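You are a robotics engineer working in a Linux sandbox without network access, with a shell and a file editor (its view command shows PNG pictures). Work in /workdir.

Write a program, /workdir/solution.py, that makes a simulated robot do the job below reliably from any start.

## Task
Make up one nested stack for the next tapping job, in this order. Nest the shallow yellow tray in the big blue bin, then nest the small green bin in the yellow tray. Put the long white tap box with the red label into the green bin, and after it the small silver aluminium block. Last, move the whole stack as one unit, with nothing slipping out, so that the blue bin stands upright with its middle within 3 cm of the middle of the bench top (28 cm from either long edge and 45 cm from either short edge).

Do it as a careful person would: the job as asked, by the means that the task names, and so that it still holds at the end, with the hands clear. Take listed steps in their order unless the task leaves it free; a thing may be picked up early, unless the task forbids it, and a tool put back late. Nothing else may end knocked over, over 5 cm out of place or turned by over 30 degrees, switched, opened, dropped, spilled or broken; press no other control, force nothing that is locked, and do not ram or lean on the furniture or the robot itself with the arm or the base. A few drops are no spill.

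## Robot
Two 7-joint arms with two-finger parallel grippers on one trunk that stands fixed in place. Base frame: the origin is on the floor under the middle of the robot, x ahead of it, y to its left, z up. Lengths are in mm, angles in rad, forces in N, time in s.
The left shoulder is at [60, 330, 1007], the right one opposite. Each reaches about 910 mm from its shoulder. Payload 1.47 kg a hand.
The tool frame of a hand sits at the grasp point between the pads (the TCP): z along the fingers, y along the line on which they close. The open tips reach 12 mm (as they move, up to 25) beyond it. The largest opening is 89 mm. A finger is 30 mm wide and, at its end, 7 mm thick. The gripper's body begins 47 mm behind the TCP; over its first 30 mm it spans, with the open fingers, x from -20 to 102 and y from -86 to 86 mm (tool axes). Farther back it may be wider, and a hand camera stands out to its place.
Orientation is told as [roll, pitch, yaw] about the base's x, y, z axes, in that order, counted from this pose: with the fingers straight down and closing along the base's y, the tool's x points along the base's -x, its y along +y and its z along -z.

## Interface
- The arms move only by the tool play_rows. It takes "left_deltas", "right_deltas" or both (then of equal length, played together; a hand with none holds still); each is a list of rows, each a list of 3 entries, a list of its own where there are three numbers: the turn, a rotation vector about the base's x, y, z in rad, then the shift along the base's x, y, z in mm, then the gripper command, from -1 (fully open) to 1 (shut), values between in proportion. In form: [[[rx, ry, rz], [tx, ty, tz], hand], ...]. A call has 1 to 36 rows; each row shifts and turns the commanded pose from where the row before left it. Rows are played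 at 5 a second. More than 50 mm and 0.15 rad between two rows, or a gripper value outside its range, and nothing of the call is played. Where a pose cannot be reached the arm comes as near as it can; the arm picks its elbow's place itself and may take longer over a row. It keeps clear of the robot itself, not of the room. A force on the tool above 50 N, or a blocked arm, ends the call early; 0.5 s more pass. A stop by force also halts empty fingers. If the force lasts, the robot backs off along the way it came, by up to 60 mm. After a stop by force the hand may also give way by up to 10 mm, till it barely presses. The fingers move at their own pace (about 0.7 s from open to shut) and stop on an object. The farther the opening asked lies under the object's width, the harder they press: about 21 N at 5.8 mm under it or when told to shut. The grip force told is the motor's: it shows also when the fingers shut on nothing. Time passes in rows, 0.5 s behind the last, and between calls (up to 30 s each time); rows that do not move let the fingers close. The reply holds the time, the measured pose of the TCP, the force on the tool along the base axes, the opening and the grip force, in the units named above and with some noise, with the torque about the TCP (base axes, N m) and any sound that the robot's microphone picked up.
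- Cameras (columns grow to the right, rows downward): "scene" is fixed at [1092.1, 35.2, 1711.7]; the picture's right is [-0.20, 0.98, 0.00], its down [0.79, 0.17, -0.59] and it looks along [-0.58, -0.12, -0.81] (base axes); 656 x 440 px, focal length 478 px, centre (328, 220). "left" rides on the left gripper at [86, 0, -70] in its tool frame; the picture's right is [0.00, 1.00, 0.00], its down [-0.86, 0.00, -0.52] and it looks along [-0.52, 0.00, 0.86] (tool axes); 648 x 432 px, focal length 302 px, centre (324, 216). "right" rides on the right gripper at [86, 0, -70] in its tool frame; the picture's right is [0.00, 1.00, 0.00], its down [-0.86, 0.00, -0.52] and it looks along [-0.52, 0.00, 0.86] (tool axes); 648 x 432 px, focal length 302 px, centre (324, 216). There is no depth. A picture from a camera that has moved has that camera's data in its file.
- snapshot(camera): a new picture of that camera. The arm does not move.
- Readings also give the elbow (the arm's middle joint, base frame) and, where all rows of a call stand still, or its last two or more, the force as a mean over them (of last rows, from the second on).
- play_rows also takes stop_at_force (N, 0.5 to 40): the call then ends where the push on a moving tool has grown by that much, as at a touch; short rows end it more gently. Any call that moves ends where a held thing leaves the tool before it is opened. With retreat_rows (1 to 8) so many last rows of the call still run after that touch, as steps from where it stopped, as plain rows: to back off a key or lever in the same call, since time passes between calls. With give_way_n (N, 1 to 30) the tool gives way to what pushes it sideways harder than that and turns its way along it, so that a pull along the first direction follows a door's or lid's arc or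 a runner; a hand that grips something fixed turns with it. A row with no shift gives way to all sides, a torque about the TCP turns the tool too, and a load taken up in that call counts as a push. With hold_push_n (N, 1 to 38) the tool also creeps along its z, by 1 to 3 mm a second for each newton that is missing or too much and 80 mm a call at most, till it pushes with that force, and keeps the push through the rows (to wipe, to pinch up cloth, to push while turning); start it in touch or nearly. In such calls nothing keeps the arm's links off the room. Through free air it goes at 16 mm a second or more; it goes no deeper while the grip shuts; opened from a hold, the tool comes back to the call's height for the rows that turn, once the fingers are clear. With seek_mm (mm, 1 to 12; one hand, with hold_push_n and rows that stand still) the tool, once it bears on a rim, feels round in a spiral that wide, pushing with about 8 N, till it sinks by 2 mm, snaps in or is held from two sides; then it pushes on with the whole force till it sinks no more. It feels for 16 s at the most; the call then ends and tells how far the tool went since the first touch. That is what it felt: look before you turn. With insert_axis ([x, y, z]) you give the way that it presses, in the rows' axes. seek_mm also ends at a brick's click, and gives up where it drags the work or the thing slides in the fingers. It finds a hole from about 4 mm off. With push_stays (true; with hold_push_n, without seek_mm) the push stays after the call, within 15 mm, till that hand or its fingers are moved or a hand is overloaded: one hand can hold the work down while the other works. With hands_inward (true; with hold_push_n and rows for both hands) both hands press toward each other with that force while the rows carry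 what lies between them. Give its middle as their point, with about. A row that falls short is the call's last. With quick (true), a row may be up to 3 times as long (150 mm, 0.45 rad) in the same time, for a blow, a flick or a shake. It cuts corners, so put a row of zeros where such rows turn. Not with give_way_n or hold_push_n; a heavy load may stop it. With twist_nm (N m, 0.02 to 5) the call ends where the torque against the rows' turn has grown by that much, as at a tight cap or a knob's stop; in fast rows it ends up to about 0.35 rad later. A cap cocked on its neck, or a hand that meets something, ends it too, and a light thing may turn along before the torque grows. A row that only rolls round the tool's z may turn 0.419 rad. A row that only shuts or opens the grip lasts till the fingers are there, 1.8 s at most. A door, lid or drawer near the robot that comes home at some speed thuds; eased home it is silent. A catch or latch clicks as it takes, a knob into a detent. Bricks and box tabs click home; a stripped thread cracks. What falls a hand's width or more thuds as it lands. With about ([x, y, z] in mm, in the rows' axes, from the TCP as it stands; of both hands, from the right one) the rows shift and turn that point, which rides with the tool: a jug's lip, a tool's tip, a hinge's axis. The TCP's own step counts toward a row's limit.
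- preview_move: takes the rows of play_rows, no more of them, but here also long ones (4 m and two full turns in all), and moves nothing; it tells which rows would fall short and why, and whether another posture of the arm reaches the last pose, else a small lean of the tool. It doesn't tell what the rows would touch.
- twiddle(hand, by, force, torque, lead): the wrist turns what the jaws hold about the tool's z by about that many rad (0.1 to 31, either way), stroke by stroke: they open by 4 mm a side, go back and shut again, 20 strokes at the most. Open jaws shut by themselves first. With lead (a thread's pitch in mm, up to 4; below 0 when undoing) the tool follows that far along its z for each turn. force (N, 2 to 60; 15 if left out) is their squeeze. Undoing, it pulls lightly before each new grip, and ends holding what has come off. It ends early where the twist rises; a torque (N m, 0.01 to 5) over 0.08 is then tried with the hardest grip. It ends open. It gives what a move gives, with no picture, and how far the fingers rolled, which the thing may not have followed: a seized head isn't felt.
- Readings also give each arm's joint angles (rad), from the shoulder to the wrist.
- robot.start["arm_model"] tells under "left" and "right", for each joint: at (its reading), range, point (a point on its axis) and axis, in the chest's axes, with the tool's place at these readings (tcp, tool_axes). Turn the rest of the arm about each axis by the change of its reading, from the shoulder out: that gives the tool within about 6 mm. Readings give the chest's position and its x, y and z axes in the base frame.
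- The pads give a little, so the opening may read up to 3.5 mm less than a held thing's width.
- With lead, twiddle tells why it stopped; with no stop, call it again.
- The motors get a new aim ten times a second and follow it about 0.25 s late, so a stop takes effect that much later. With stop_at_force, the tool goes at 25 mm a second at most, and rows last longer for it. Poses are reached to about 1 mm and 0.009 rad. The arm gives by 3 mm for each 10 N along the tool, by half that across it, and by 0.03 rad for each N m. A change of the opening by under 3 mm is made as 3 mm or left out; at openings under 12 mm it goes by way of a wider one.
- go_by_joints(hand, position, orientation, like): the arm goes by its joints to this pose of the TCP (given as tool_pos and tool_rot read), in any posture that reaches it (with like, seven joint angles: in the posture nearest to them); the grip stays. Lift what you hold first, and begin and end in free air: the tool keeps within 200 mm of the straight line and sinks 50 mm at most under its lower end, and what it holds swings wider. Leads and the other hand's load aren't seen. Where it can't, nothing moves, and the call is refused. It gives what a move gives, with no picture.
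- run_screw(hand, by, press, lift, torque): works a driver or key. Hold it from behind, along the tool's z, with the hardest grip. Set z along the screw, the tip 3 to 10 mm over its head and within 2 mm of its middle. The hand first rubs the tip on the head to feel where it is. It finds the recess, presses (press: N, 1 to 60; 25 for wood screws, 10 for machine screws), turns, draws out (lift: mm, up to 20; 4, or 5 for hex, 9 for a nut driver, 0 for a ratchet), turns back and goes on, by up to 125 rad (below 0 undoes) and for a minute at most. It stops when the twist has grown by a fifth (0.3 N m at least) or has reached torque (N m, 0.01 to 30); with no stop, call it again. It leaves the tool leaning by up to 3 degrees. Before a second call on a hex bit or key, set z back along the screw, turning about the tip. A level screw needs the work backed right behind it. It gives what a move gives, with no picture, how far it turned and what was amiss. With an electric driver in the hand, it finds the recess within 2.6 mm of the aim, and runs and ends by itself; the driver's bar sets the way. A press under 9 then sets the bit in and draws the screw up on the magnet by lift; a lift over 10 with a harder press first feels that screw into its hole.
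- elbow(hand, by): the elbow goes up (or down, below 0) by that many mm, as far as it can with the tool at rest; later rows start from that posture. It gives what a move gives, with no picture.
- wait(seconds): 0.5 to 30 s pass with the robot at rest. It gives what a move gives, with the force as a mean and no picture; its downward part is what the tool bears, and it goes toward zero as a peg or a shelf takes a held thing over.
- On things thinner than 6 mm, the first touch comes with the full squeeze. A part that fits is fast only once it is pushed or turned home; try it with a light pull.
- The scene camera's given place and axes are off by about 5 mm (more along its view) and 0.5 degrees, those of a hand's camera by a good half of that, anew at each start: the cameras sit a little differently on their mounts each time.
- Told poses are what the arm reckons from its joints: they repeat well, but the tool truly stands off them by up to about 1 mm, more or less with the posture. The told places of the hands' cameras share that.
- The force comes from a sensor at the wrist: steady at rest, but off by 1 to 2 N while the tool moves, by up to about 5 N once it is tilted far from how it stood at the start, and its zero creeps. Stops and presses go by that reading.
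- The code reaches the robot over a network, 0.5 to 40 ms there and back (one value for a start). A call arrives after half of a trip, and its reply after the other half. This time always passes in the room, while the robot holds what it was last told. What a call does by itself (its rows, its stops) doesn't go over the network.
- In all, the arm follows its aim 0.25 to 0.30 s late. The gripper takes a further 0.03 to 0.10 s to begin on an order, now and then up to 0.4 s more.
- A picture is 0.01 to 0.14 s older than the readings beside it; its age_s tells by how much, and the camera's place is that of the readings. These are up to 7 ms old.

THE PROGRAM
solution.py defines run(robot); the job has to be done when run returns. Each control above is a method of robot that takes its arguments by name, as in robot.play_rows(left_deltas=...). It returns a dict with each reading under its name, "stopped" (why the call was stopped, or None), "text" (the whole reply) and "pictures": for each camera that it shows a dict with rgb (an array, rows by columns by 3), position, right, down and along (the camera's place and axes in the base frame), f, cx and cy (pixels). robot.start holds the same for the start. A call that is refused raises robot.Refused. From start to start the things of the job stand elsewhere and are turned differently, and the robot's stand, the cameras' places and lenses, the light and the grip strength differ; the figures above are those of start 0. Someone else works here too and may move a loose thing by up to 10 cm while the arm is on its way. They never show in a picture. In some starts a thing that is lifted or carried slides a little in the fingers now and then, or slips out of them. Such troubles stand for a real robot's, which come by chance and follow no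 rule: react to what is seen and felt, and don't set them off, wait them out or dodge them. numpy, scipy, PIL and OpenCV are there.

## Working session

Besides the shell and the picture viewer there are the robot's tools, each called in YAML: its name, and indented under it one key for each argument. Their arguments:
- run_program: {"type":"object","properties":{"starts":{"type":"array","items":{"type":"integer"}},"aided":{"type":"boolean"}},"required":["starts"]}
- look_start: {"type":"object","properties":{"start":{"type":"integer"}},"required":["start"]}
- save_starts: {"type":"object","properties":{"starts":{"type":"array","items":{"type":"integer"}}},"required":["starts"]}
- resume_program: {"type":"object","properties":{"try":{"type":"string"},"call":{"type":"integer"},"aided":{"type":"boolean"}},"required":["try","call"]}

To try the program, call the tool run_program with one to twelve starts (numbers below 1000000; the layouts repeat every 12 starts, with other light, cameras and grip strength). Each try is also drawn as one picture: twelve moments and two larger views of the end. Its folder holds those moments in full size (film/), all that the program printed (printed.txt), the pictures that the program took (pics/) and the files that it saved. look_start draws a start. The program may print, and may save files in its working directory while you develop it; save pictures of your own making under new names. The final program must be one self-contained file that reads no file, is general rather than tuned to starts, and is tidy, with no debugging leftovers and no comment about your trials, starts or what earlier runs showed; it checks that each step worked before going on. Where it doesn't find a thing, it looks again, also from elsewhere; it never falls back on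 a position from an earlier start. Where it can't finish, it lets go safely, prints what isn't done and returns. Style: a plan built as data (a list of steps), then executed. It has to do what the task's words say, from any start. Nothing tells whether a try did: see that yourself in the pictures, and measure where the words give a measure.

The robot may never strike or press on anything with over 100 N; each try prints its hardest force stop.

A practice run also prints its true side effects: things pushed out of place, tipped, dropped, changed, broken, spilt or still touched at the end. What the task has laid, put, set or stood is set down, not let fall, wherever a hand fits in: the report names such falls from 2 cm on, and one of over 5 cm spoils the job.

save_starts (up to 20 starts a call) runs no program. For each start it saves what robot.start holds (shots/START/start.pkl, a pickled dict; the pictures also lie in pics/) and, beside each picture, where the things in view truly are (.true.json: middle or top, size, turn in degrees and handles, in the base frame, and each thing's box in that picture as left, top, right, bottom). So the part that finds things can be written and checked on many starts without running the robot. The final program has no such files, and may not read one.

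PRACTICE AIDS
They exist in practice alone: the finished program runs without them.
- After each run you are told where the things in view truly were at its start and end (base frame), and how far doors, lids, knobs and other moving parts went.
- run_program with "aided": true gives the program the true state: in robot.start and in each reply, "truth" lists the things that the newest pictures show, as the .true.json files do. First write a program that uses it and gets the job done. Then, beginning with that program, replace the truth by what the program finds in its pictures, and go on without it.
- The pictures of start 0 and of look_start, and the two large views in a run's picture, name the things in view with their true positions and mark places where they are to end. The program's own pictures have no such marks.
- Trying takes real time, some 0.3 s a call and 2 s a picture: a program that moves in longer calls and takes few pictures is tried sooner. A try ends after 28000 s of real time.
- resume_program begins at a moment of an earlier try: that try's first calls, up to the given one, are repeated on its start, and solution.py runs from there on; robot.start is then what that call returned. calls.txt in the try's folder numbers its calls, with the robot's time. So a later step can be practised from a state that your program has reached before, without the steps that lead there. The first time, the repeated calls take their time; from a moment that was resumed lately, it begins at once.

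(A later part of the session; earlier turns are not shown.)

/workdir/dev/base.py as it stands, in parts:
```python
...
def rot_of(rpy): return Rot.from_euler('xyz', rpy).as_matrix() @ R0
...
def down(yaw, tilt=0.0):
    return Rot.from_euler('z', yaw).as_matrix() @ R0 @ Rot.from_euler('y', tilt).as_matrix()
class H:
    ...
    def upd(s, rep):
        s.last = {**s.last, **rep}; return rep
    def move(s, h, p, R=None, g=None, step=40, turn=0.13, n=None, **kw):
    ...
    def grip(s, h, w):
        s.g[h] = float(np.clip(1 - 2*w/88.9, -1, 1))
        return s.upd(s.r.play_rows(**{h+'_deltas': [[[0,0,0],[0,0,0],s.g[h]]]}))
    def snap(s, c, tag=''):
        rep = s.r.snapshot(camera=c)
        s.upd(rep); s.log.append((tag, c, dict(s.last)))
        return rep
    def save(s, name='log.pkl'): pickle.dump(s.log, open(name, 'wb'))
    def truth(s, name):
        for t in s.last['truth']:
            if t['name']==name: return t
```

run_program:
  starts: [0]
  aided: true

```text
start 0: the program ran to its end; ended at 34 s after 34 calls; force stops 0; side effects: none; picture: runs/002_start0/film.png
truly, at the start (base frame, mm): nut tray middle [673.0, -171.0, 796.0], turned 73.0 degrees; parts bin middle [444.0, 248.0, 816.0], turned 90.0 degrees; pass bin middle [400.0, -140.0, 806.0], turned 90.0 degrees; yellow nut tray top [673.0, -171.0, 780.0], turned 73.0 degrees; tap box middle [262.0, -84.0, 787.0], turned 133.0 degrees; aluminium test block middle [676.0, -4.0, 788.0], turned 132.0 degrees; first spare bench top top [490.0, -110.0, 776.0], turned 90.0 degrees; tape measure middle [280.0, -490.0, 809.0], turned 0.0 degrees
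truly, at the end (base frame, mm): nut tray middle [673.0, -171.0, 796.0], turned 73.0 degrees; parts bin middle [444.0, 248.0, 816.0], turned 90.0 degrees; pass bin middle [400.0, -140.0, 806.0], turned 90.0 degrees; yellow nut tray top [673.0, -171.0, 780.0], turned 73.0 degrees; tap box middle [262.0, -84.0, 787.0], turned 133.0 degrees; aluminium test block middle [676.0, -4.0, 788.0], turned 132.0 degrees; first spare bench top top [490.0, -110.0, 776.0], turned 90.0 degrees; first spare bench right drawer middle [620.0, 106.0, 602.0], slid to 0.0 (shut 0.0, open 380.0); first spare bench left drawer middle [620.0, -326.0, 602.0], slid to 0.0 (shut 0.0, open 380.0); tape measure middle [280.0, -490.0, 809.0], turned 0.0 degrees
truly, parts that move: first spare bench right drawer slides from 0 (shut) to 380 (open) mm: 0 at the start, 0 to 0 on the way, 0 at the end; first spare bench left drawer slides from 0 (shut) to 380 (open) mm: 0 at the start, 0 to 0 on the way, 0 at the end
: [860.0, 520.0], 'yaw': 90.0}, {'name': 'tape measure', 'centre': [280.0, -490.0, 809.0], 'size': [72.0, 32.0, 67.0], 'yaw': 0.0, 'tilt': 1, 'foot_top_z': [776.0, 843.0]}], 'pictures': {}}
{'stopped': None, 'text': 'every row is in reach', 'every row is in reach': '', 'truth': [{'name': 'nut tray', 'centre': [673.0, -171.0, 796.0], 'size': [192.0, 132.0, 40.0], 'yaw': 73.0, 'tilt': 0, 'foot_top_z': [776.0, 816.0]}, {'name': 'parts bin', 'centre': [444.0, 248.0, 816.0], 'size': [292.0, 192.0, 80.0], 'yaw': 90.0, 'tilt': 0, 'foot_top_z': [776.0, 856.0]}, {'name': 'pass bin', 'centre': [400.0, -140.0, 806.0], 'size': [152.0, 112.0, 60.0], 'yaw': 90.0, 'tilt': 0, 'foot_top_z': [776.0, 836.0]}, {'name': 'yellow nut tray', 'top': [673.0, -171.0, 780.0], 'size': [180.0, 120.0], 'yaw': 73.0},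 {'name': 'tap box', 'centre': [262.0, -84.0, 787.0], 'size': [100.0, 30.0, 22.0], 'yaw': 133.0, 'tilt': 0, 'foot_top_z': [776.0, 798.0]}, {'name': 'aluminium test block', 'centre': [676.0, -4.0, 788.0], 'size': [70.0, 50.0, 25.0], 'yaw': 132.0, 'tilt': 0, 'foot_top_z': [776.0, 801.0]}, {'name': 'first spare bench top', 'top': [490.0, -110.0, 776.0], 'size': [860.0, 520.0], 'yaw': 90.0}, {'name': 'tape measure', 'centre': [280.0, -490.0, 809.0], 'size': [72.0, 32.0, 67.0], 'yaw': 0.0, 'tilt': 1, 'foot_top_z': [776.0, 843.0]}], 'pictures': {}}
{'stopped': None, 'text': 'every row is in reach', 'every row is in reach': '', 'truth': [{'name': 'nut tray', 'centre': [673.0, -171.0, 796.0], 'size': [192.0, 132.0, 40.0], 'yaw': 73.0, 'tilt': 0, 'foot_top_z': [776.0, 816.0]}, {'name': 'parts bin', 'centre': [444.0, 248.0, 816.0], 'size': [292.0, 192.0, 80.0], 'yaw': 90.0, 'tilt': 0, 'foot_top_z': [776.0, 856.0]}, {'name': 'pass bin', 'centre': [400.0, -140.0, 806.0], 'size': [152.0, 112.0, 60.0], 'yaw': 90.0, 'tilt': 0, 'foot_top_z': [776.0, 836.0]}, {'name': 'yellow nut tray', 'top': [673.0, -171.0, 780.0], 'size': [180.0, 120.0], 'yaw': 73.0}, {'name': 'tap box', 'centre': [262.0, -84.0, 787.0], 'size': [100.0, 30.0, 22.0], 'yaw': 133.0, 'tilt': 0, 'foot_top_z': [776.0, 798.0]}, {'name': 'aluminium test block', 'centre': [676.0, -4.0, 788.0], 'size': [70.0, 50.0, 25.0], 'yaw': 132.0, 'tilt': 0, 'foot_top_z': [776.0, 801.0]}, {'name': 'first spare bench top', 'top': [490.0, -110.0, 776.0], 'size': [860.0, 520.0], 'yaw': 90.0}, {'name': 'tape measure', 'centre': [280.0, -490.0, 809.0], 'size': [72.0, 32.0, 67.0], 'yaw': 0.0, 'tilt': 1, 'foot_top_z': [776.0, 843.0]}], 'pictures': {}}
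```

```bash
cd /workdir && ls runs/002_start0 runs/002_start0/pics | tr '\n' ' '; sed 's/.truth.: \[.*//' runs/002_start0/printed.txt | cut -c1-700 | grep -v "^right_\|^chest" | head -50; head -12 runs/002_start0/calls.txt | cut -c1-200
cat > dev/mont.py <<'EOF'
import sys
from PIL import Image
out=sys.argv[1]; cols=int(sys.argv[2]); fs=sys.argv[3:]
ims=[Image.open(f).convert('RGB') for f in fs]
w=max(i.width for i in ims); h=max(i.height for i in ims)
W=Image.new('RGB',(w*cols,h*((len(ims)+cols-1)//cols)))
for i,im in enumerate(ims): W.paste(im,((i%cols)*w,(i//cols)*h))
W.save(out)
EOF
python3 dev/mont.py dev/a.png 3 $(ls runs/002_start0/pics/*.png | sed -n 5,13p)
```

```text
runs/002_start0: calls.txt film film.png log.pkl pics printed.txt solution.py  runs/002_start0/pics: 000_left.json 000_left.png 000_right.json 000_right.png 000_scene.json 000_scene.png 002_left.json 002_left.png 007_left.json 007_left.png 010_left.json 010_left.png 012_left.json 012_left.png 015_left.json 015_left.png 017_left.json 017_left.png 019_left.json 019_left.png 022_left.json 022_left.png 026_right.json 026_right.png 028_right.json 028_right.png 033_right.json 033_right.png 035_right.json 035_right.png 036_left.json 036_left.png 038_right.json 038_right.png 039_left.json 039_left.png ['Refused', 'start']
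[{'name': 'nut tray', 'centre': [673.0, -171.0, 796.0], 'size': [192.0, 132.0, 40.0], 'yaw': 73.0, 'tilt': 0, 'foot_top_z': [776.0, 816.0]}, {'name': 'parts bin', 'centre': [444.0, 248.0, 816.0], 'size': [292.0, 192.0, 80.0], 'yaw': 90.0, 'tilt': 0, 'foot_top_z': [776.0, 856.0]}, {'name': 'pass bin', 'centre': [400.0, -140.0, 806.0], 'size': [152.0, 112.0, 60.0], 'yaw': 90.0, 'tilt': 0, 'foot_top_z': [776.0, 836.0]}, {'name': 'yellow nut tray', 'top': [673.0, -171.0, 780.0], 'size': [180.0, 120.0], 'yaw': 73.0}, {'name': 'tap box', 'centre': [262.0, -84.0, 787.0], 'size': [100.0, 30.0, 22.0], 'yaw': 133.0, 'tilt': 0, 'foot_top_z': [776.0, 798.0]}, {'name': 'aluminium test block', 'centre': [
t: 1.6
left_tool_pos: [500.0, 201.2, 1050.2]
left_tool_rot: [0.004, 0.0, 0.503]
left_contact_force: [0.3, 0.0, 0.6]
left_torque: [0.0, 0.05, -0.01]
left_grip_width: 88.8
left_finger_force: 0.1
left_joint angles: [0.668, -0.075, -0.368, 1.878, -0.03, 1.335, -2.33]
left_elbow: [93.2, 328.2, 1302.9]
left joints allow a turn about the tool's z of: [0.698, -5.411]
taken dict_keys(['stopped', 'text', 'taken', 'truth', 'pictures'])
{'stopped': None, 'text': 'left hand would fall short: row 1 (row 1: the arm is stretched; short by 197.0 mm and 0.0 rad; no clear posture reaches the last pose from here)', 'left hand would fall short': 'row 1 (row 1: the arm is stretched; short by 197.0 mm and 0.0 rad; no clear posture reaches the last pose from here)', 
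{'stopped': None, 'text': 'every row is in reach', 'every row is in reach': '', 
{'stopped': None, 'text': 'every row is in reach', 'every row is in reach': '', 
1 1.6 s play_rows
2 1.6 s snapshot
3 1.6 s preview_move
4 1.7 s preview_move
5 1.7 s preview_move
6 2.9 s play_rows
7 2.9 s snapshot
8 5.3 s play_rows
9 5.3 s snapshot
10 7.9 s play_rows
11 7.9 s snapshot
12 11.1 s play_rows
```

View /workdir/dev/a.png

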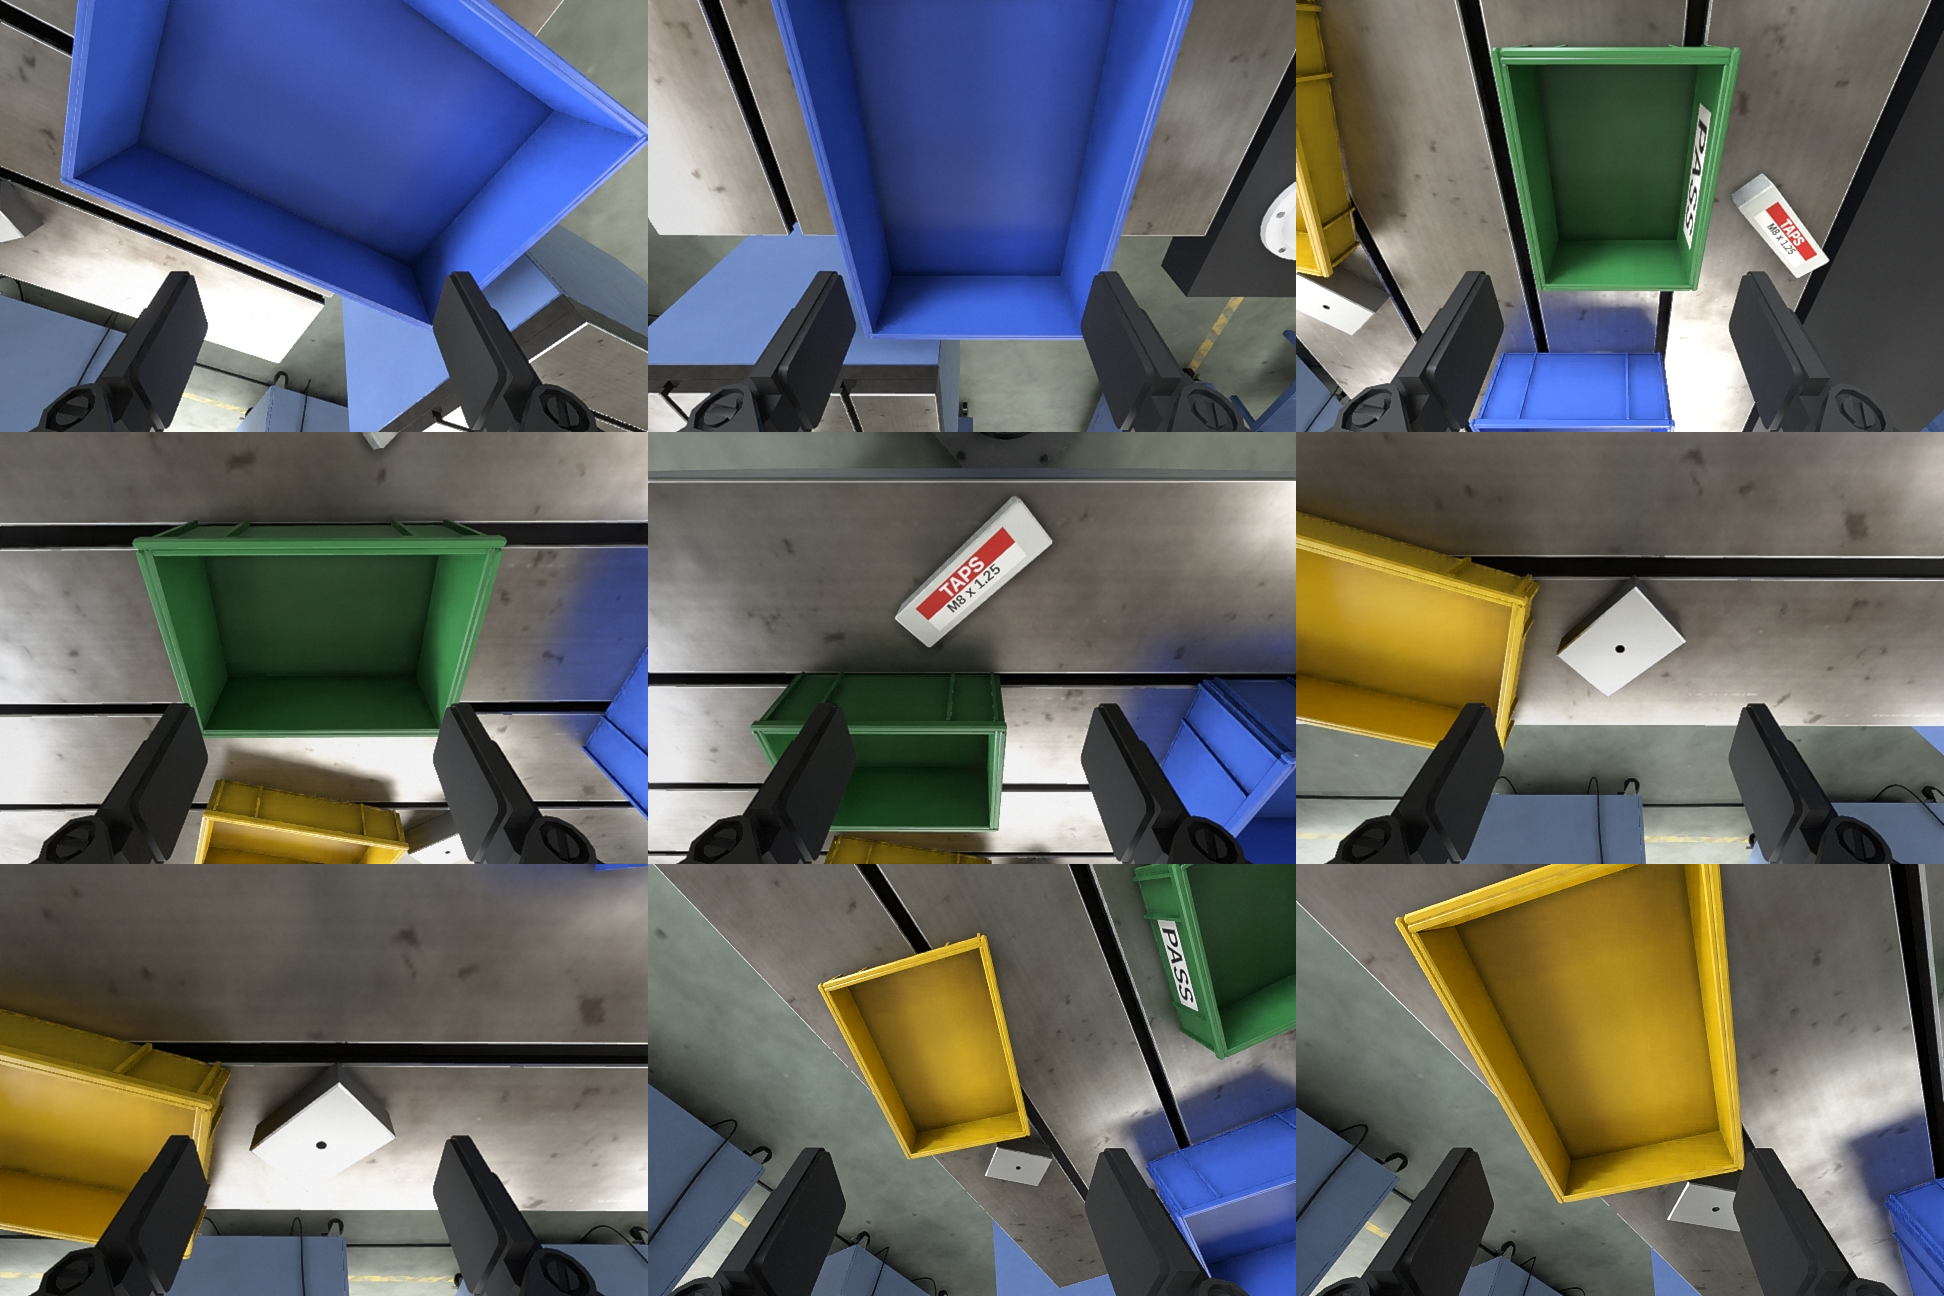

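```bash
cd /workdir && python3 - <<'EOF'
import pickle, numpy as np, cv2, sys
sys.path.insert(0,'dev')
from base import *
L=pickle.load(open('runs/002_start0/log.pkl','rb'))
outs=[]
for tag,c,s in L:
    if tag!='gripper': continue
    p=s['pictures'][c]; P=np.array(s['left_tool_pos']); R=rot_of(s['left_tool_rot'])
    print(s['left_grip_width'],P,s['left_tool_rot'])
    # plane x=+15 in the tool frame
    ys,zs=np.meshgrid(np.arange(-100,100,1/3),np.arange(-130,40,1/3))
    X=P+(np.stack([np.full_like(ys,15),ys,zs],-1))@R.T-p['position']
    u=p['cx']+p['f']*(X@p['right'])/(X@p['along']); v=p['cy']+p['f']*(X@p['down'])/(X@p['along'])
    o=cv2.remap(p['rgb'],u.astype('f4'),v.astype('f4'),cv2.INTER_CUBIC)
    outs.append(o)
cv2.imwrite('dev/a.png',np.hstack(outs)[...,::-1])
EOF
python3 dev/mont.py dev/b.png 3 runs/002_start0/pics/035_right.png runs/002_start0/pics/036_left.png runs/002_start0/pics/039_left.png
```

```text
88.8 [559.6 -19.6 900.8] [-0.003, -0.003, 1.566]
30.0 [559.4 -19.6 900.5] [-0.003, -0.005, 1.566]
0.0 [559.4 -19.6 900.5] [-0.003, -0.005, 1.566]
```

View /workdir/dev/b.png

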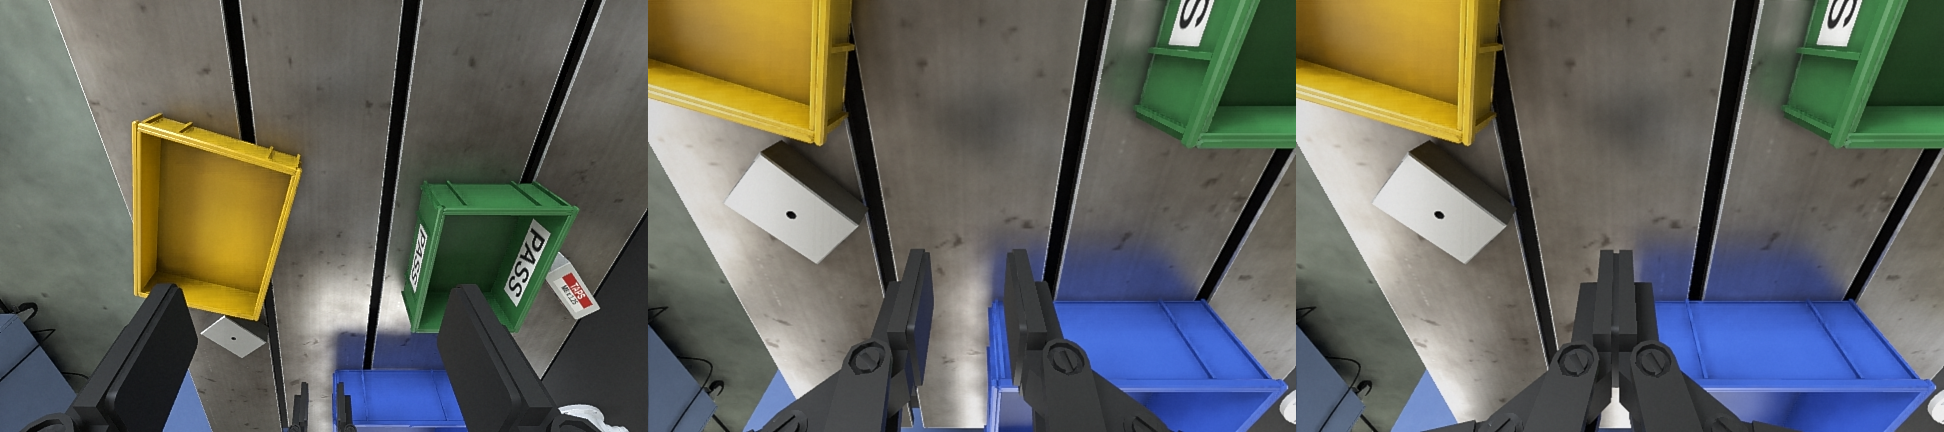

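```bash
cd /workdir && python3 - <<'EOF'
import pickle, numpy as np, cv2, sys
sys.path.insert(0,'dev')
from base import *
L=pickle.load(open('runs/002_start0/log.pkl','rb'))
outs=[]
for tag,c,s in L:
    if tag not in('f30','f0'): continue
    p=s['pictures'][c]; P=np.array(s['left_tool_pos']); R=rot_of(s['left_tool_rot'])
    print(s['left_grip_width'],(p['position']-P)@R, p['along']@R)
    k=7
    ys,zs=np.meshgrid(np.arange(-65,65,1/k),np.arange(-50,35,1/k))
    X=P+(np.stack([np.full_like(ys,15),ys,zs],-1))@R.T-p['position']
    u=p['cx']+p['f']*(X@p['right'])/(X@p['along']); v=p['cy']+p['f']*(X@p['down'])/(X@p['along'])
    o=cv2.remap(p['rgb'],u.astype('f4'),v.astype('f4'),cv2.INTER_CUBIC)
    o=(255*(o/255.)**0.6).astype('u1').copy()
    for y in range(-60,61,10):
        cv2.line(o,(int((y+65)*k),0),(int((y+65)*k),o.shape[0]),(255,0,0),1); cv2.putText(o,str(y),(int((y+65)*k),12),0,0.4,(255,255,0))
    for z in range(-50,31,10):
        cv2.line(o,(0,int((z+50)*k)),(o.shape[1],int((z+50)*k)),(255,0,0),1); cv2.putText(o,str(z),(0,int((z+50)*k)),0,0.4,(255,255,0))
    outs.append(o)
cv2.imwrite('dev/a.png',np.hstack(outs)[...,::-1])
EOF
```

```text
30.0 [ 8.63532982e+01 -2.56452707e-02 -6.99328766e+01] [-5.15644837e-01 -8.35953153e-04  8.56795287e-01]
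0.0 [ 8.63532982e+01 -2.56452707e-02 -6.99328766e+01] [-5.15644837e-01 -8.35953153e-04  8.56795287e-01]
```

View /workdir/dev/a.png

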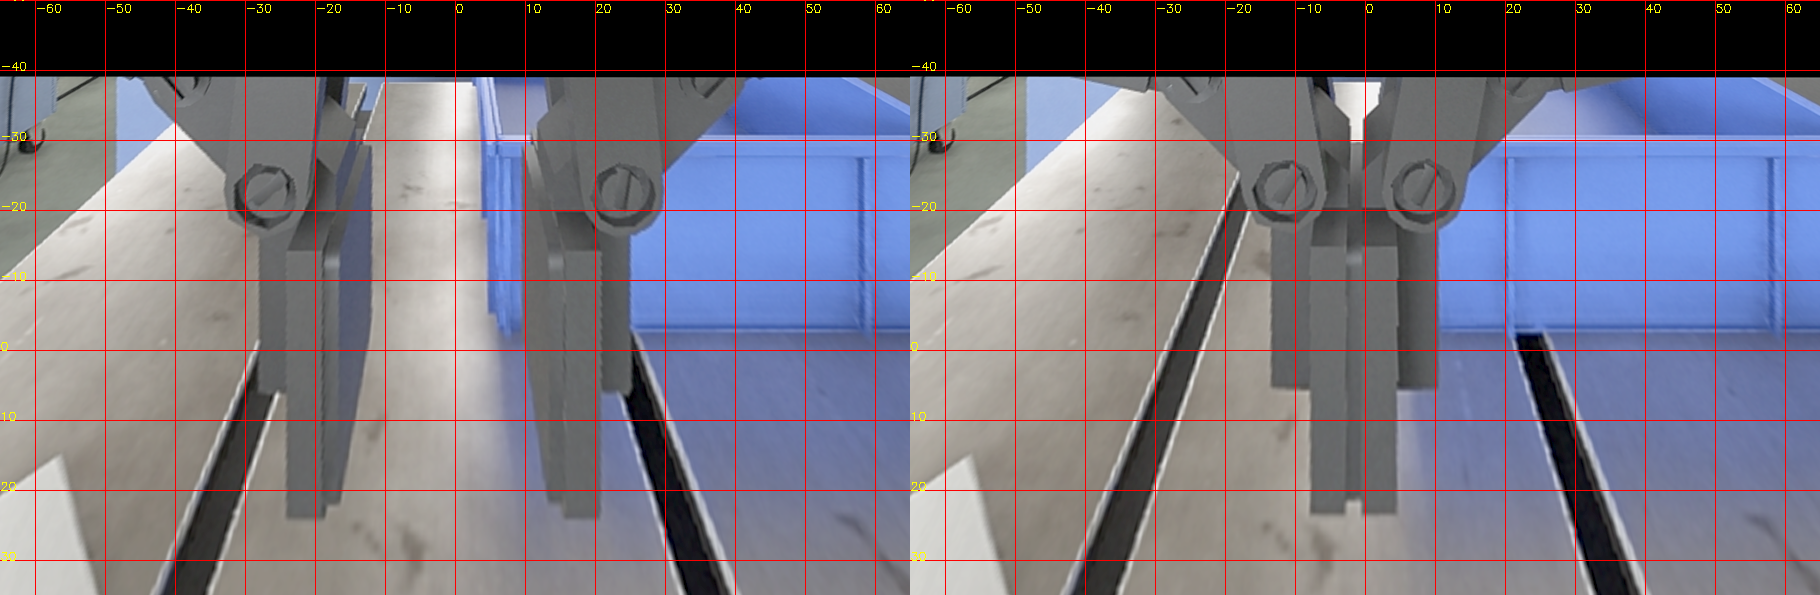

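```bash
cd /workdir && cat dev/base.py > solution.py; cat >> solution.py <<'EOF'
def run(robot):
    h = H(robot)
    def st(tag, hand, name):
        robot_rep = h.upd(robot.wait(seconds=0.5))
        t = h.truth(name); l = h.last
        print(tag, l[hand+'_tool_pos'], 'w', l[hand+'_grip_width'], 'ff', l[hand+'_finger_force'], 'F', l[hand+'_contact_force'], 'T', l[hand+'_torque'], t and (t['centre'], t['yaw'], t['tilt'], t['foot_top_z']))
    def pinch(hand, name, ang, half, depth, yaw):
        t = h.truth(name); c = np.array(t['centre']); top = t['foot_top_z'][1]
        a = np.radians(t['yaw']) + ang
        p = c + half*np.array([np.cos(a), np.sin(a), 0]); p[2] = top - depth + 25
        y = a - np.pi/2
        y = y + np.pi*np.round((yaw - y)/np.pi)
        h.move(hand, [p[0], p[1], 960], down(y), g=0.2)
        r = h.move(hand, p, down(y), stop_at_force=6); print(r['stopped'])
        st('down', hand, name)
        h.grip(hand, 0); st('shut', hand, name)
        h.move(hand, p+[0,0,50], down(y), step=15); st('up', hand, name); h.snap(hand, name); st('up', hand, name)
        h.upd(robot.wait(seconds=3)); st('later', hand, name)
        r = h.move(hand, p-[0,0,6], down(y), stop_at_force=4); print(r['stopped']); st('set', hand, name)
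        h.grip(hand, 35); st('open', hand, name)
        h.move(hand, [p[0], p[1], 960], down(y))
    h.snap('scene')
    h.move('right', [560, -260, 1000], down(1.0))
    pinch('right', 'nut tray', np.pi, 90, 28, 2.0)
    pinch('right', 'nut tray', np.pi/2, 60, 28, 1.5)
    pinch('right', 'nut tray', np.pi/2, 60, 16, 1.5)
    h.move('right', [400, -450, 1050], down(1.0))
    pinch('left', 'pass bin', np.pi/2, 50, 28, 1.5)
    pinch('left', 'pass bin', 0, 70, 28, 0)
    h.save()
EOF
```

```text
(no output)
```

run_program:
  starts: [0]
  aided: true

```text
start 0: the program ran to its end; ended at 144 s after 83 calls; force stops 0; side effects: none; picture: runs/003_start0/film.png
truly, at the start (base frame, mm): nut tray middle [673.0, -171.0, 796.0], turned 73.0 degrees; parts bin middle [444.0, 248.0, 816.0], turned 90.0 degrees; pass bin middle [400.0, -140.0, 806.0], turned 90.0 degrees; yellow nut tray top [673.0, -171.0, 780.0], turned 73.0 degrees; tap box middle [262.0, -84.0, 787.0], turned 133.0 degrees; aluminium test block middle [676.0, -4.0, 788.0], turned 132.0 degrees; first spare bench top top [490.0, -110.0, 776.0], turned 90.0 degrees; tape measure middle [280.0, -490.0, 809.0], turned 0.0 degrees
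truly, at the end (base frame, mm): nut tray middle [630.0, -187.0, 796.0], turned 72.0 degrees; parts bin middle [444.0, 248.0, 816.0], turned 90.0 degrees; pass bin middle [405.0, -144.0, 806.0], turned 90.0 degrees; yellow nut tray top [630.0, -187.0, 780.0], turned 72.0 degrees; tap box middle [262.0, -84.0, 787.0], turned 133.0 degrees; aluminium test block middle [676.0, -4.0, 788.0], turned 132.0 degrees; first spare bench top top [490.0, -110.0, 776.0], turned 90.0 degrees; tape measure middle [280.0, -490.0, 809.0], turned 0.0 degrees
truly, parts that move: first spare bench left drawer slides from 0 (shut) to 380 (open) mm: 0 at the start, 0 to 0 on the way, 0 at the end; first spare bench right drawer slides from 0 (shut) to 380 (open) mm: 0 at the start, 0 to 0 on the way, 0 at the end; first spare bench left door latch turns from 0 (shut) to 90 (open) degrees: 0 at the start, 0 to 0 on the way, 0 at the end
anded pose now lies on the row's line, as far along as the tool got
set [567.9, -167.7, 824.4] w 2.8 ff 18.5 F [0.0, -0.3, -0.3] T [0.12, 0.04, 0.0] ([630.0, -187.0, 796.0], 72.0, 0, [776.0, 816.0])
open [567.8, -167.7, 824.4] w 34.8 ff 0.1 F [0.0, -0.2, -0.2] T [0.03, 0.0, 0.0] ([630.0, -187.0, 796.0], 72.0, 0, [776.0, 816.0])
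None
down [350.7, -139.8, 833.1] w 35.6 ff 0.0 F [0.0, 0.3, 0.1] T [-0.04, 0.01, 0.01] ([400.0, -140.0, 806.0], 90.0, 0, [776.0, 836.0])
shut [350.6, -139.8, 833.0] w 2.8 ff 17.8 F [-0.3, 0.6, 0.8] T [0.06, 0.0, 0.02] ([404.0, -140.0, 806.0], 90.0, 0, [776.0, 836.0])
up [348.9, -139.8, 883.6] w 2.8 ff 18.2 F [-0.2, 0.6, -1.3] T [-0.08, 0.04, 0.01] ([403.0, -140.0, 856.0], 90.0, 1, [825.0, 887.0])
up [349.0, -139.8, 883.6] w 2.8 ff 18.0 F [0.0, 0.6, -1.1] T [-0.08, 0.08, 0.01] ([403.0, -140.0, 856.0], 90.0, 1, [825.0, 887.0])
later [349.0, -139.8, 883.6] w 2.8 ff 18.6 F [-0.4, 0.7, -1.2] T [-0.11, 0.01, 0.01] ([403.0, -140.0, 856.0], 90.0, 1, [825.0, 887.0])
stopped in row 2 (left hand): the force on the tool changed by as much as was asked; the commanded pose now lies on the row's line, as far along as the tool got
set [350.8, -139.8, 832.7] w 2.8 ff 18.2 F [-0.5, 0.8, 1.2] T [-0.07, -0.01, 0.02] ([405.0, -140.0, 806.0], 90.0, 0, [776.0, 836.0])
open [350.8, -139.8, 832.7] w 34.8 ff 0.0 F [0.0, 0.6, 0.4] T [-0.07, 0.01, 0.02] ([405.0, -140.0, 806.0], 90.0, 0, [776.0, 836.0])
None
down [405.0, -69.3, 832.9] w 34.8 ff 0.0 F [0.2, 0.5, -0.3] T [-0.06, 0.03, 0.01] ([405.0, -140.0, 806.0], 90.0, 0, [776.0, 836.0])
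shut [405.0, -69.3, 832.8] w 2.8 ff 18.3 F [0.4, 0.3, -0.2] T [-0.02, 0.12, 0.02] ([405.0, -144.0, 806.0], 90.0, 0, [776.0, 836.0])
up [404.4, -70.7, 882.8] w 2.8 ff 18.5 F [0.1, 0.5, -1.6] T [0.02, 0.03, 0.0] ([404.0, -145.0, 855.0], 90.0, 0, [825.0, 886.0])
up [404.5, -70.7, 882.9] w 2.8 ff 17.4 F [0.1, 0.4, -1.3] T [0.04, 0.03, 0.0] ([404.0, -145.0, 855.0], 90.0, 0, [825.0, 886.0])
later [404.5, -70.7, 882.9] w 2.8 ff 18.2 F [0.0, 0.4, -1.4] T [0.04, 0.01, 0.0] ([404.0, -145.0, 855.0], 90.0, 0, [825.0, 886.0])
stopped in row 2 (left hand): the force on the tool changed by as much as was asked; the commanded pose now lies on the row's line, as far along as the tool got
set [405.2, -69.6, 833.2] w 2.8 ff 18.8 F [0.3, 0.6, -0.3] T [-0.02, 0.11, 0.0] ([405.0, -144.0, 806.0], 90.0, 0, [776.0, 836.0])
open [405.2, -69.6, 833.2] w 34.8 ff 0.1 F [0.3, 0.3, 0.6] T [-0.03, 0.05, 0.01] ([405.0, -144.0, 806.0], 90.0, 0, [776.0, 836.0])
```

```bash
cd /workdir && head -26 runs/003_start0/printed.txt | cut -c1-190; ls runs/003_start0/pics/*.png | tr '\n' ' '; python3 dev/mont.py dev/a.png 3 $(ls runs/003_start0/pics/*.png | sed -n 5,9p)
```

```text
stopped in row 4 (right hand): the force on the tool changed by as much as was asked; the commanded pose now lies on the row's line, as far along as the tool got
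down [646.2, -256.4, 832.6] w 35.6 ff 0.0 F [0.3, 0.2, 0.4] T [-0.03, 0.05, 0.0] ([622.0, -181.0, 796.0], 73.0, 0, [776.0, 816.0])
shut [646.9, -255.7, 832.5] w 0.0 ff 17.0 F [0.2, 0.1, 0.0] T [-0.02, 0.03, 0.0] ([622.0, -181.0, 796.0], 73.0, 0, [776.0, 816.0])
up [646.5, -258.3, 863.0] w 0.0 ff 17.2 F [0.3, -0.1, 0.0] T [0.01, 0.05, -0.01] ([622.0, -181.0, 796.0], 73.0, 0, [776.0, 816.0])
up [646.5, -258.3, 863.0] w 0.0 ff 16.7 F [0.1, -0.2, 0.2] T [0.02, 0.02, -0.01] ([622.0, -181.0, 796.0], 73.0, 0, [776.0, 816.0])
later [646.5, -258.3, 863.0] w 0.0 ff 16.8 F [0.2, -0.2, 0.0] T [0.03, 0.04, -0.01] ([622.0, -181.0, 796.0], 73.0, 0, [776.0, 816.0])
None
set [646.1, -256.3, 807.3] w 0.0 ff 17.5 F [0.2, 0.0, 0.0] T [0.01, 0.03, -0.01] ([622.0, -181.0, 796.0], 73.0, 0, [776.0, 816.0])
open [646.1, -256.3, 807.3] w 34.8 ff 0.1 F [0.4, 0.1, 0.1] T [0.01, 0.05, -0.01] ([622.0, -184.0, 796.0], 72.0, 0, [776.0, 816.0])
None
down [563.8, -166.6, 812.7] w 34.8 ff 0.1 F [0.2, 0.1, -0.2] T [-0.02, 0.04, 0.0] ([621.0, -185.0, 796.0], 72.0, 0, [776.0, 816.0])
shut [563.8, -166.6, 812.7] w 2.8 ff 18.2 F [0.1, 0.0, -0.2] T [0.05, -0.02, -0.02] ([625.0, -186.0, 796.0], 72.0, 0, [776.0, 816.0])
up [564.0, -166.9, 863.0] w 2.8 ff 18.3 F [0.2, 0.2, -1.6] T [0.0, 0.11, 0.0] ([625.0, -186.0, 846.0], 72.0, 0, [826.0, 866.0])
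up [564.0, -166.9, 863.1] w 2.8 ff 18.8 F [0.1, 0.0, -1.5] T [0.03, 0.1, -0.01] ([626.0, -186.0, 846.0], 72.0, 0, [826.0, 867.0])
later [564.0, -166.9, 863.1] w 2.8 ff 18.2 F [0.3, 0.1, -1.6] T [0.02, 0.13, -0.01] ([625.0, -186.0, 846.0], 72.0, 0, [825.0, 867.0])
stopped in row 2 (right hand): the force on the tool changed by as much as was asked; the commanded pose now lies on the row's line, as far along as the tool got
set [563.9, -166.3, 812.5] w 2.8 ff 18.2 F [0.2, 0.0, -0.3] T [0.14, -0.02, 0.03] ([625.0, -186.0, 796.0], 72.0, 0, [776.0, 816.0])
open [563.9, -166.4, 812.5] w 34.8 ff 0.1 F [0.2, 0.0, 0.0] T [0.01, 0.03, 0.0] ([625.0, -186.0, 796.0], 72.0, 0, [776.0, 816.0])
None
down [567.6, -167.9, 824.5] w 34.8 ff 0.0 F [0.1, 0.0, -0.2] T [0.0, 0.03, 0.0] ([625.0, -186.0, 796.0], 72.0, 0, [776.0, 816.0])
shut [567.6, -168.0, 824.5] w 2.8 ff 18.3 F [0.3, 0.2, 0.0] T [0.13, -0.03, 0.02] ([629.0, -188.0, 796.0], 72.0, 0, [776.0, 816.0])
up [568.4, -167.7, 875.3] w 2.8 ff 17.8 F [0.0, 0.0, -1.6] T [0.02, 0.08, -0.01] ([630.0, -187.0, 846.0], 72.0, 1, [825.0, 867.0])
up [568.4, -167.7, 875.3] w 2.8 ff 18.1 F [0.2, 0.0, -1.6] T [0.02, 0.12, 0.0] ([630.0, -187.0, 846.0], 72.0, 1, [825.0, 867.0])
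later [568.4, -167.7, 875.3] w 2.8 ff 18.3 F [0.1, 0.0, -1.4] T [0.02, 0.1, -0.01] ([630.0, -187.0, 846.0], 72.0, 1, [825.0, 867.0])
stopped in row 2 (right hand): the force on the tool changed by as much as was asked; the commanded pose now lies on the row's line, as far along as the tool got
set [567.9, -167.7, 824.4] w 2.8 ff 18.5 F [0.0, -0.3, -0.3] T [0.12, 0.04, 0.0] ([630.0, -187.0, 796.0], 72.0, 0, [776.0, 816.0])
runs/003_start0/pics/000_left.png runs/003_start0/pics/000_right.png runs/003_start0/pics/000_scene.png runs/003_start0/pics/001_scene.png runs/003_start0/pics/013_right.png runs/003_start0/pics/034_right.png runs/003_start0/pics/054_right.png runs/003_start0/pics/076_left.png runs/003_start0/pics/095_left.png 
```

View /workdir/dev/a.png

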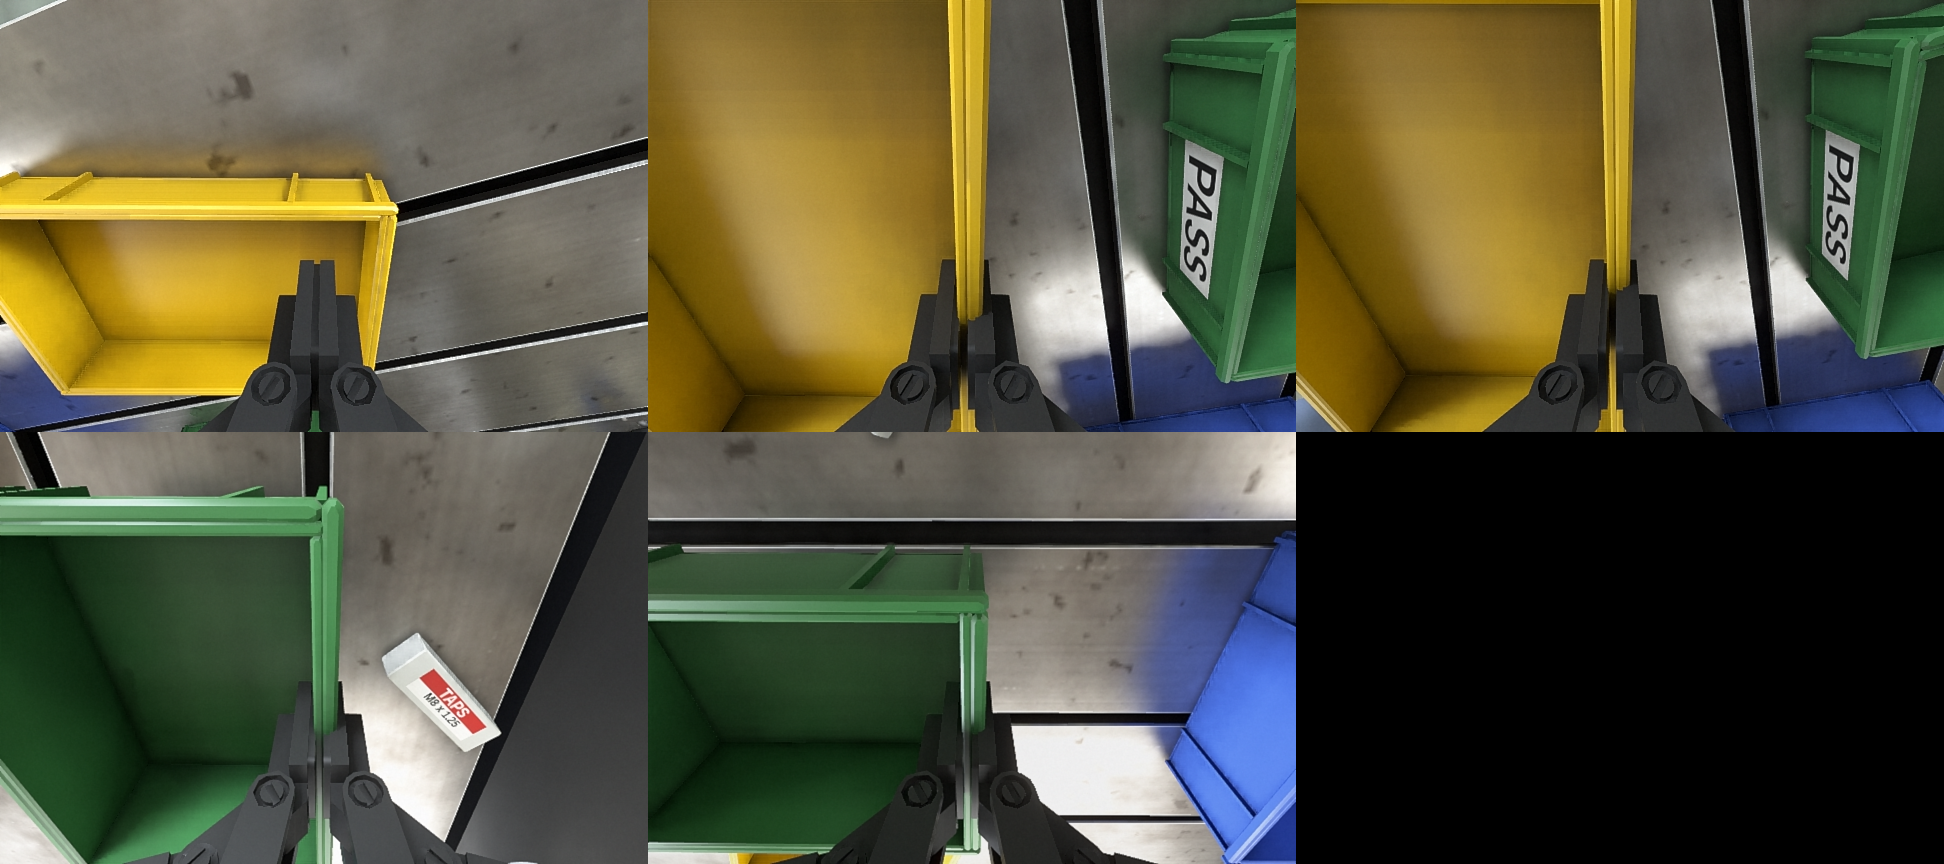

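```bash
cd /workdir && cat dev/base.py > solution.py; cat >> solution.py <<'EOF'
def run(robot):
    h = H(robot)
    def st(tag, hand, name):
        h.upd(robot.wait(seconds=0.5))
        t = h.truth(name); l = h.last
        print(tag, l[hand+'_tool_pos'], 'w', l[hand+'_grip_width'], 'ff', l[hand+'_finger_force'], 'F', l[hand+'_contact_force'], t and (t['centre'], t['yaw'], t['tilt'], t['foot_top_z']))
    h.snap('scene')
    for name, w, ax in (('tap box', 30, 0), ('aluminium test block', 70, np.pi/2)):
        for k in range(2):
            t = h.truth(name); p = np.array(t['centre']); y = np.radians(t['yaw'])+ax
            y = (y-0.2) % np.pi + 0.2
            h.move('left', [p[0], p[1], 900 if k else 1000], down(y), g=-1 if w>50 else -0.2)
        p[2] = 776+8+22
        r = h.move('left', p, down(y), stop_at_force=6); print(r['stopped'])
        h.grip('left', w-3); st('soft', 'left', name)
        h.grip('left', 0); st('shut', 'left', name)
        h.move('left', p+[0,0,40], down(y)); st('up', 'left', name); h.snap('left', name); h.snap('scene')
        h.move('left', p-[0,0,5], down(y), stop_at_force=4); st('set', 'left', name)
        h.grip('left', w+15)
        h.move('left', [p[0], p[1], 1000], down(y))
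    h.move('left', [444, 248, 950], down(np.pi), g=1)
    for yaw in (np.pi, np.pi/2):
        s = -1
        for d in (8, 16, 24, 32, 40, 46, 52, 58, 64) if yaw > 2 else (20, 20, 45, 45, 62, 62):
            t = h.truth('parts bin'); c = np.array(t['centre']); z = 856-d+25
            h.move('left', [c[0], c[1]+s*95, z+15], down(yaw))
            h.move('left', [c[0], c[1]+s*95, z], down(yaw), stop_at_force=8)
            r = h.move('left', [c[0], c[1]+s*(142 if d<44 else 132), z], down(yaw), stop_at_force=15)
            h.upd(robot.wait(seconds=0.5)); t = h.truth('parts bin')
            P = h.last['left_tool_pos']
            print('yaw', round(yaw,2), 'side', s, 'depth', round(856+25-P[2],1), 'gap', round(142-s*(P[1]-t['centre'][1]),1), t['centre'], t['yaw'], h.last['left_contact_force'], bool(r['stopped']))
            h.move('left', [c[0], c[1]+s*95, z], down(yaw))
            s = -s
        h.move('left', [444, 248, 950], down(np.pi/2))
    h.move('left', [444, 200, 860], down(np.pi/2))
    h.move('left', [444, 200, 795], down(np.pi/2), stop_at_force=3); st('floor', 'left', 'parts bin')
    h.move('left', [444, 200, 950], down(np.pi/2))
    h.move('left', [560, 50, 950], down(np.pi/2))
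    h.move('left', [560, 50, 820], down(np.pi/2))
    h.move('left', [560, 50, 795], down(np.pi/2), stop_at_force=3); st('bench', 'left', 'parts bin')
    h.move('left', [560, 50, 950], down(np.pi/2))
    h.save()
EOF
python3 - <<'EOF'
import pickle
for i in range(20):
    s=pickle.load(open(f'/workdir/shots/{i}/start.pkl','rb'))
    print(i,s['left_joint angles'],s['right_joint angles'],s['left_tool_rot'][2],s['right_tool_rot'][2])
EOF
```

```text
0 [0.855, -0.278, -0.19, 1.899, -0.052, 1.515, -2.464] [-0.668, -0.251, -0.127, 1.864, -0.031, 1.525, 2.351] 0.002 0.0
1 [0.813, -0.363, -0.187, 2.047, -0.065, 1.452, -2.496] [-0.778, -0.257, -0.037, 1.918, -0.009, 1.48, 2.328] 0.0 0.0
2 [1.426, -0.333, -0.833, 1.962, -0.248, 1.414, -2.482] [1.347, -0.67, -0.719, 2.011, -0.426, 1.66, -2.436] 0.0 0.0
3 [0.908, -0.253, -0.232, 1.763, -0.058, 1.627, -2.461] [-0.723, -0.269, -0.11, 2.026, -0.031, 1.381, 2.318] 0.0 0.0
4 [0.721, -0.222, -0.066, 1.731, -0.016, 1.634, -2.485] [1.368, -0.618, -0.754, 2.026, -0.407, 1.59, -2.436] 0.0 0.0
5 [1.175, -0.585, -0.449, 1.922, -0.246, 1.751, -2.395] [-0.424, 0.133, -0.319, 1.658, 0.042, 1.356, 2.395] 0.0 -0.002
6 [0.826, -0.365, -0.208, 1.801, -0.075, 1.698, -2.52] [-0.6, -0.257, -0.119, 1.897, -0.03, 1.499, 2.429] 0.0 -0.002
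7 [1.105, -0.389, -0.407, 1.939, -0.15, 1.564, -2.416] [-0.808, -0.267, -0.016, 2.026, -0.003, 1.381, 2.318] 0.0 0.0
8 [0.782, -0.431, -0.187, 2.126, -0.079, 1.44, -2.522] [1.398, -0.546, -0.785, 2.011, -0.377, 1.539, -2.436] -0.002 -0.002
9 [0.667, -0.229, -0.033, 1.686, -0.007, 1.682, -2.51] [1.171, -0.611, -0.447, 1.927, -0.253, 1.77, -2.393] -0.002 -0.002
10 [0.892, -0.283, -0.222, 1.845, -0.063, 1.573, -2.464] [1.148, -0.401, -0.433, 1.784, -0.166, 1.723, -2.423] 0.0 0.0
11 [1.108, -0.618, -0.424, 2.04, -0.241, 1.672, -2.41] [1.204, -0.534, -0.48, 1.976, -0.237, 1.646, -2.377] 0.0 0.0
12 [1.107, -0.421, -0.419, 2.03, -0.168, 1.501, -2.409] [-0.81, -0.262, -0.007, 1.972, -0.002, 1.433, 2.323] 0.0 0.0
13 [0.705, -0.361, -0.099, 2.098, -0.037, 1.403, -2.524] [1.344, -0.677, -0.717, 2.018, -0.426, 1.66, -2.436] 0.0 0.002
14 [0.686, -0.318, -0.066, 2.073, -0.021, 1.386, -2.512] [1.527, -0.586, -0.867, 1.801, -0.443, 1.731, -2.464] 0.001 -0.002
15 [0.853, -0.272, -0.183, 1.976, -0.051, 1.435, -2.459] [1.642, -0.728, -0.974, 2.021, -0.583, 1.583, -2.339] 0.0 0.0
16 [0.904, -0.325, -0.244, 1.906, -0.077, 1.55, -2.464] [1.124, -0.67, -0.428, 2.033, -0.264, 1.728, -2.403] 0.004 0.0
17 [1.094, -0.431, -0.403, 1.916, -0.164, 1.627, -2.426] [1.012, -0.33, -0.333, 1.759, -0.106, 1.695, -2.459] 0.0 -0.002
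18 [1.293, -0.543, -0.525, 1.913, -0.265, 1.705, -2.346] [1.119, -0.546, -0.433, 2.04, -0.222, 1.607, -2.407] 0.0 0.0
19 [0.726, -0.351, -0.131, 1.82, -0.045, 1.67, -2.541] [1.332, -0.684, -0.754, 2.147, -0.449, 1.534, -2.423] 0.0 0.002
```

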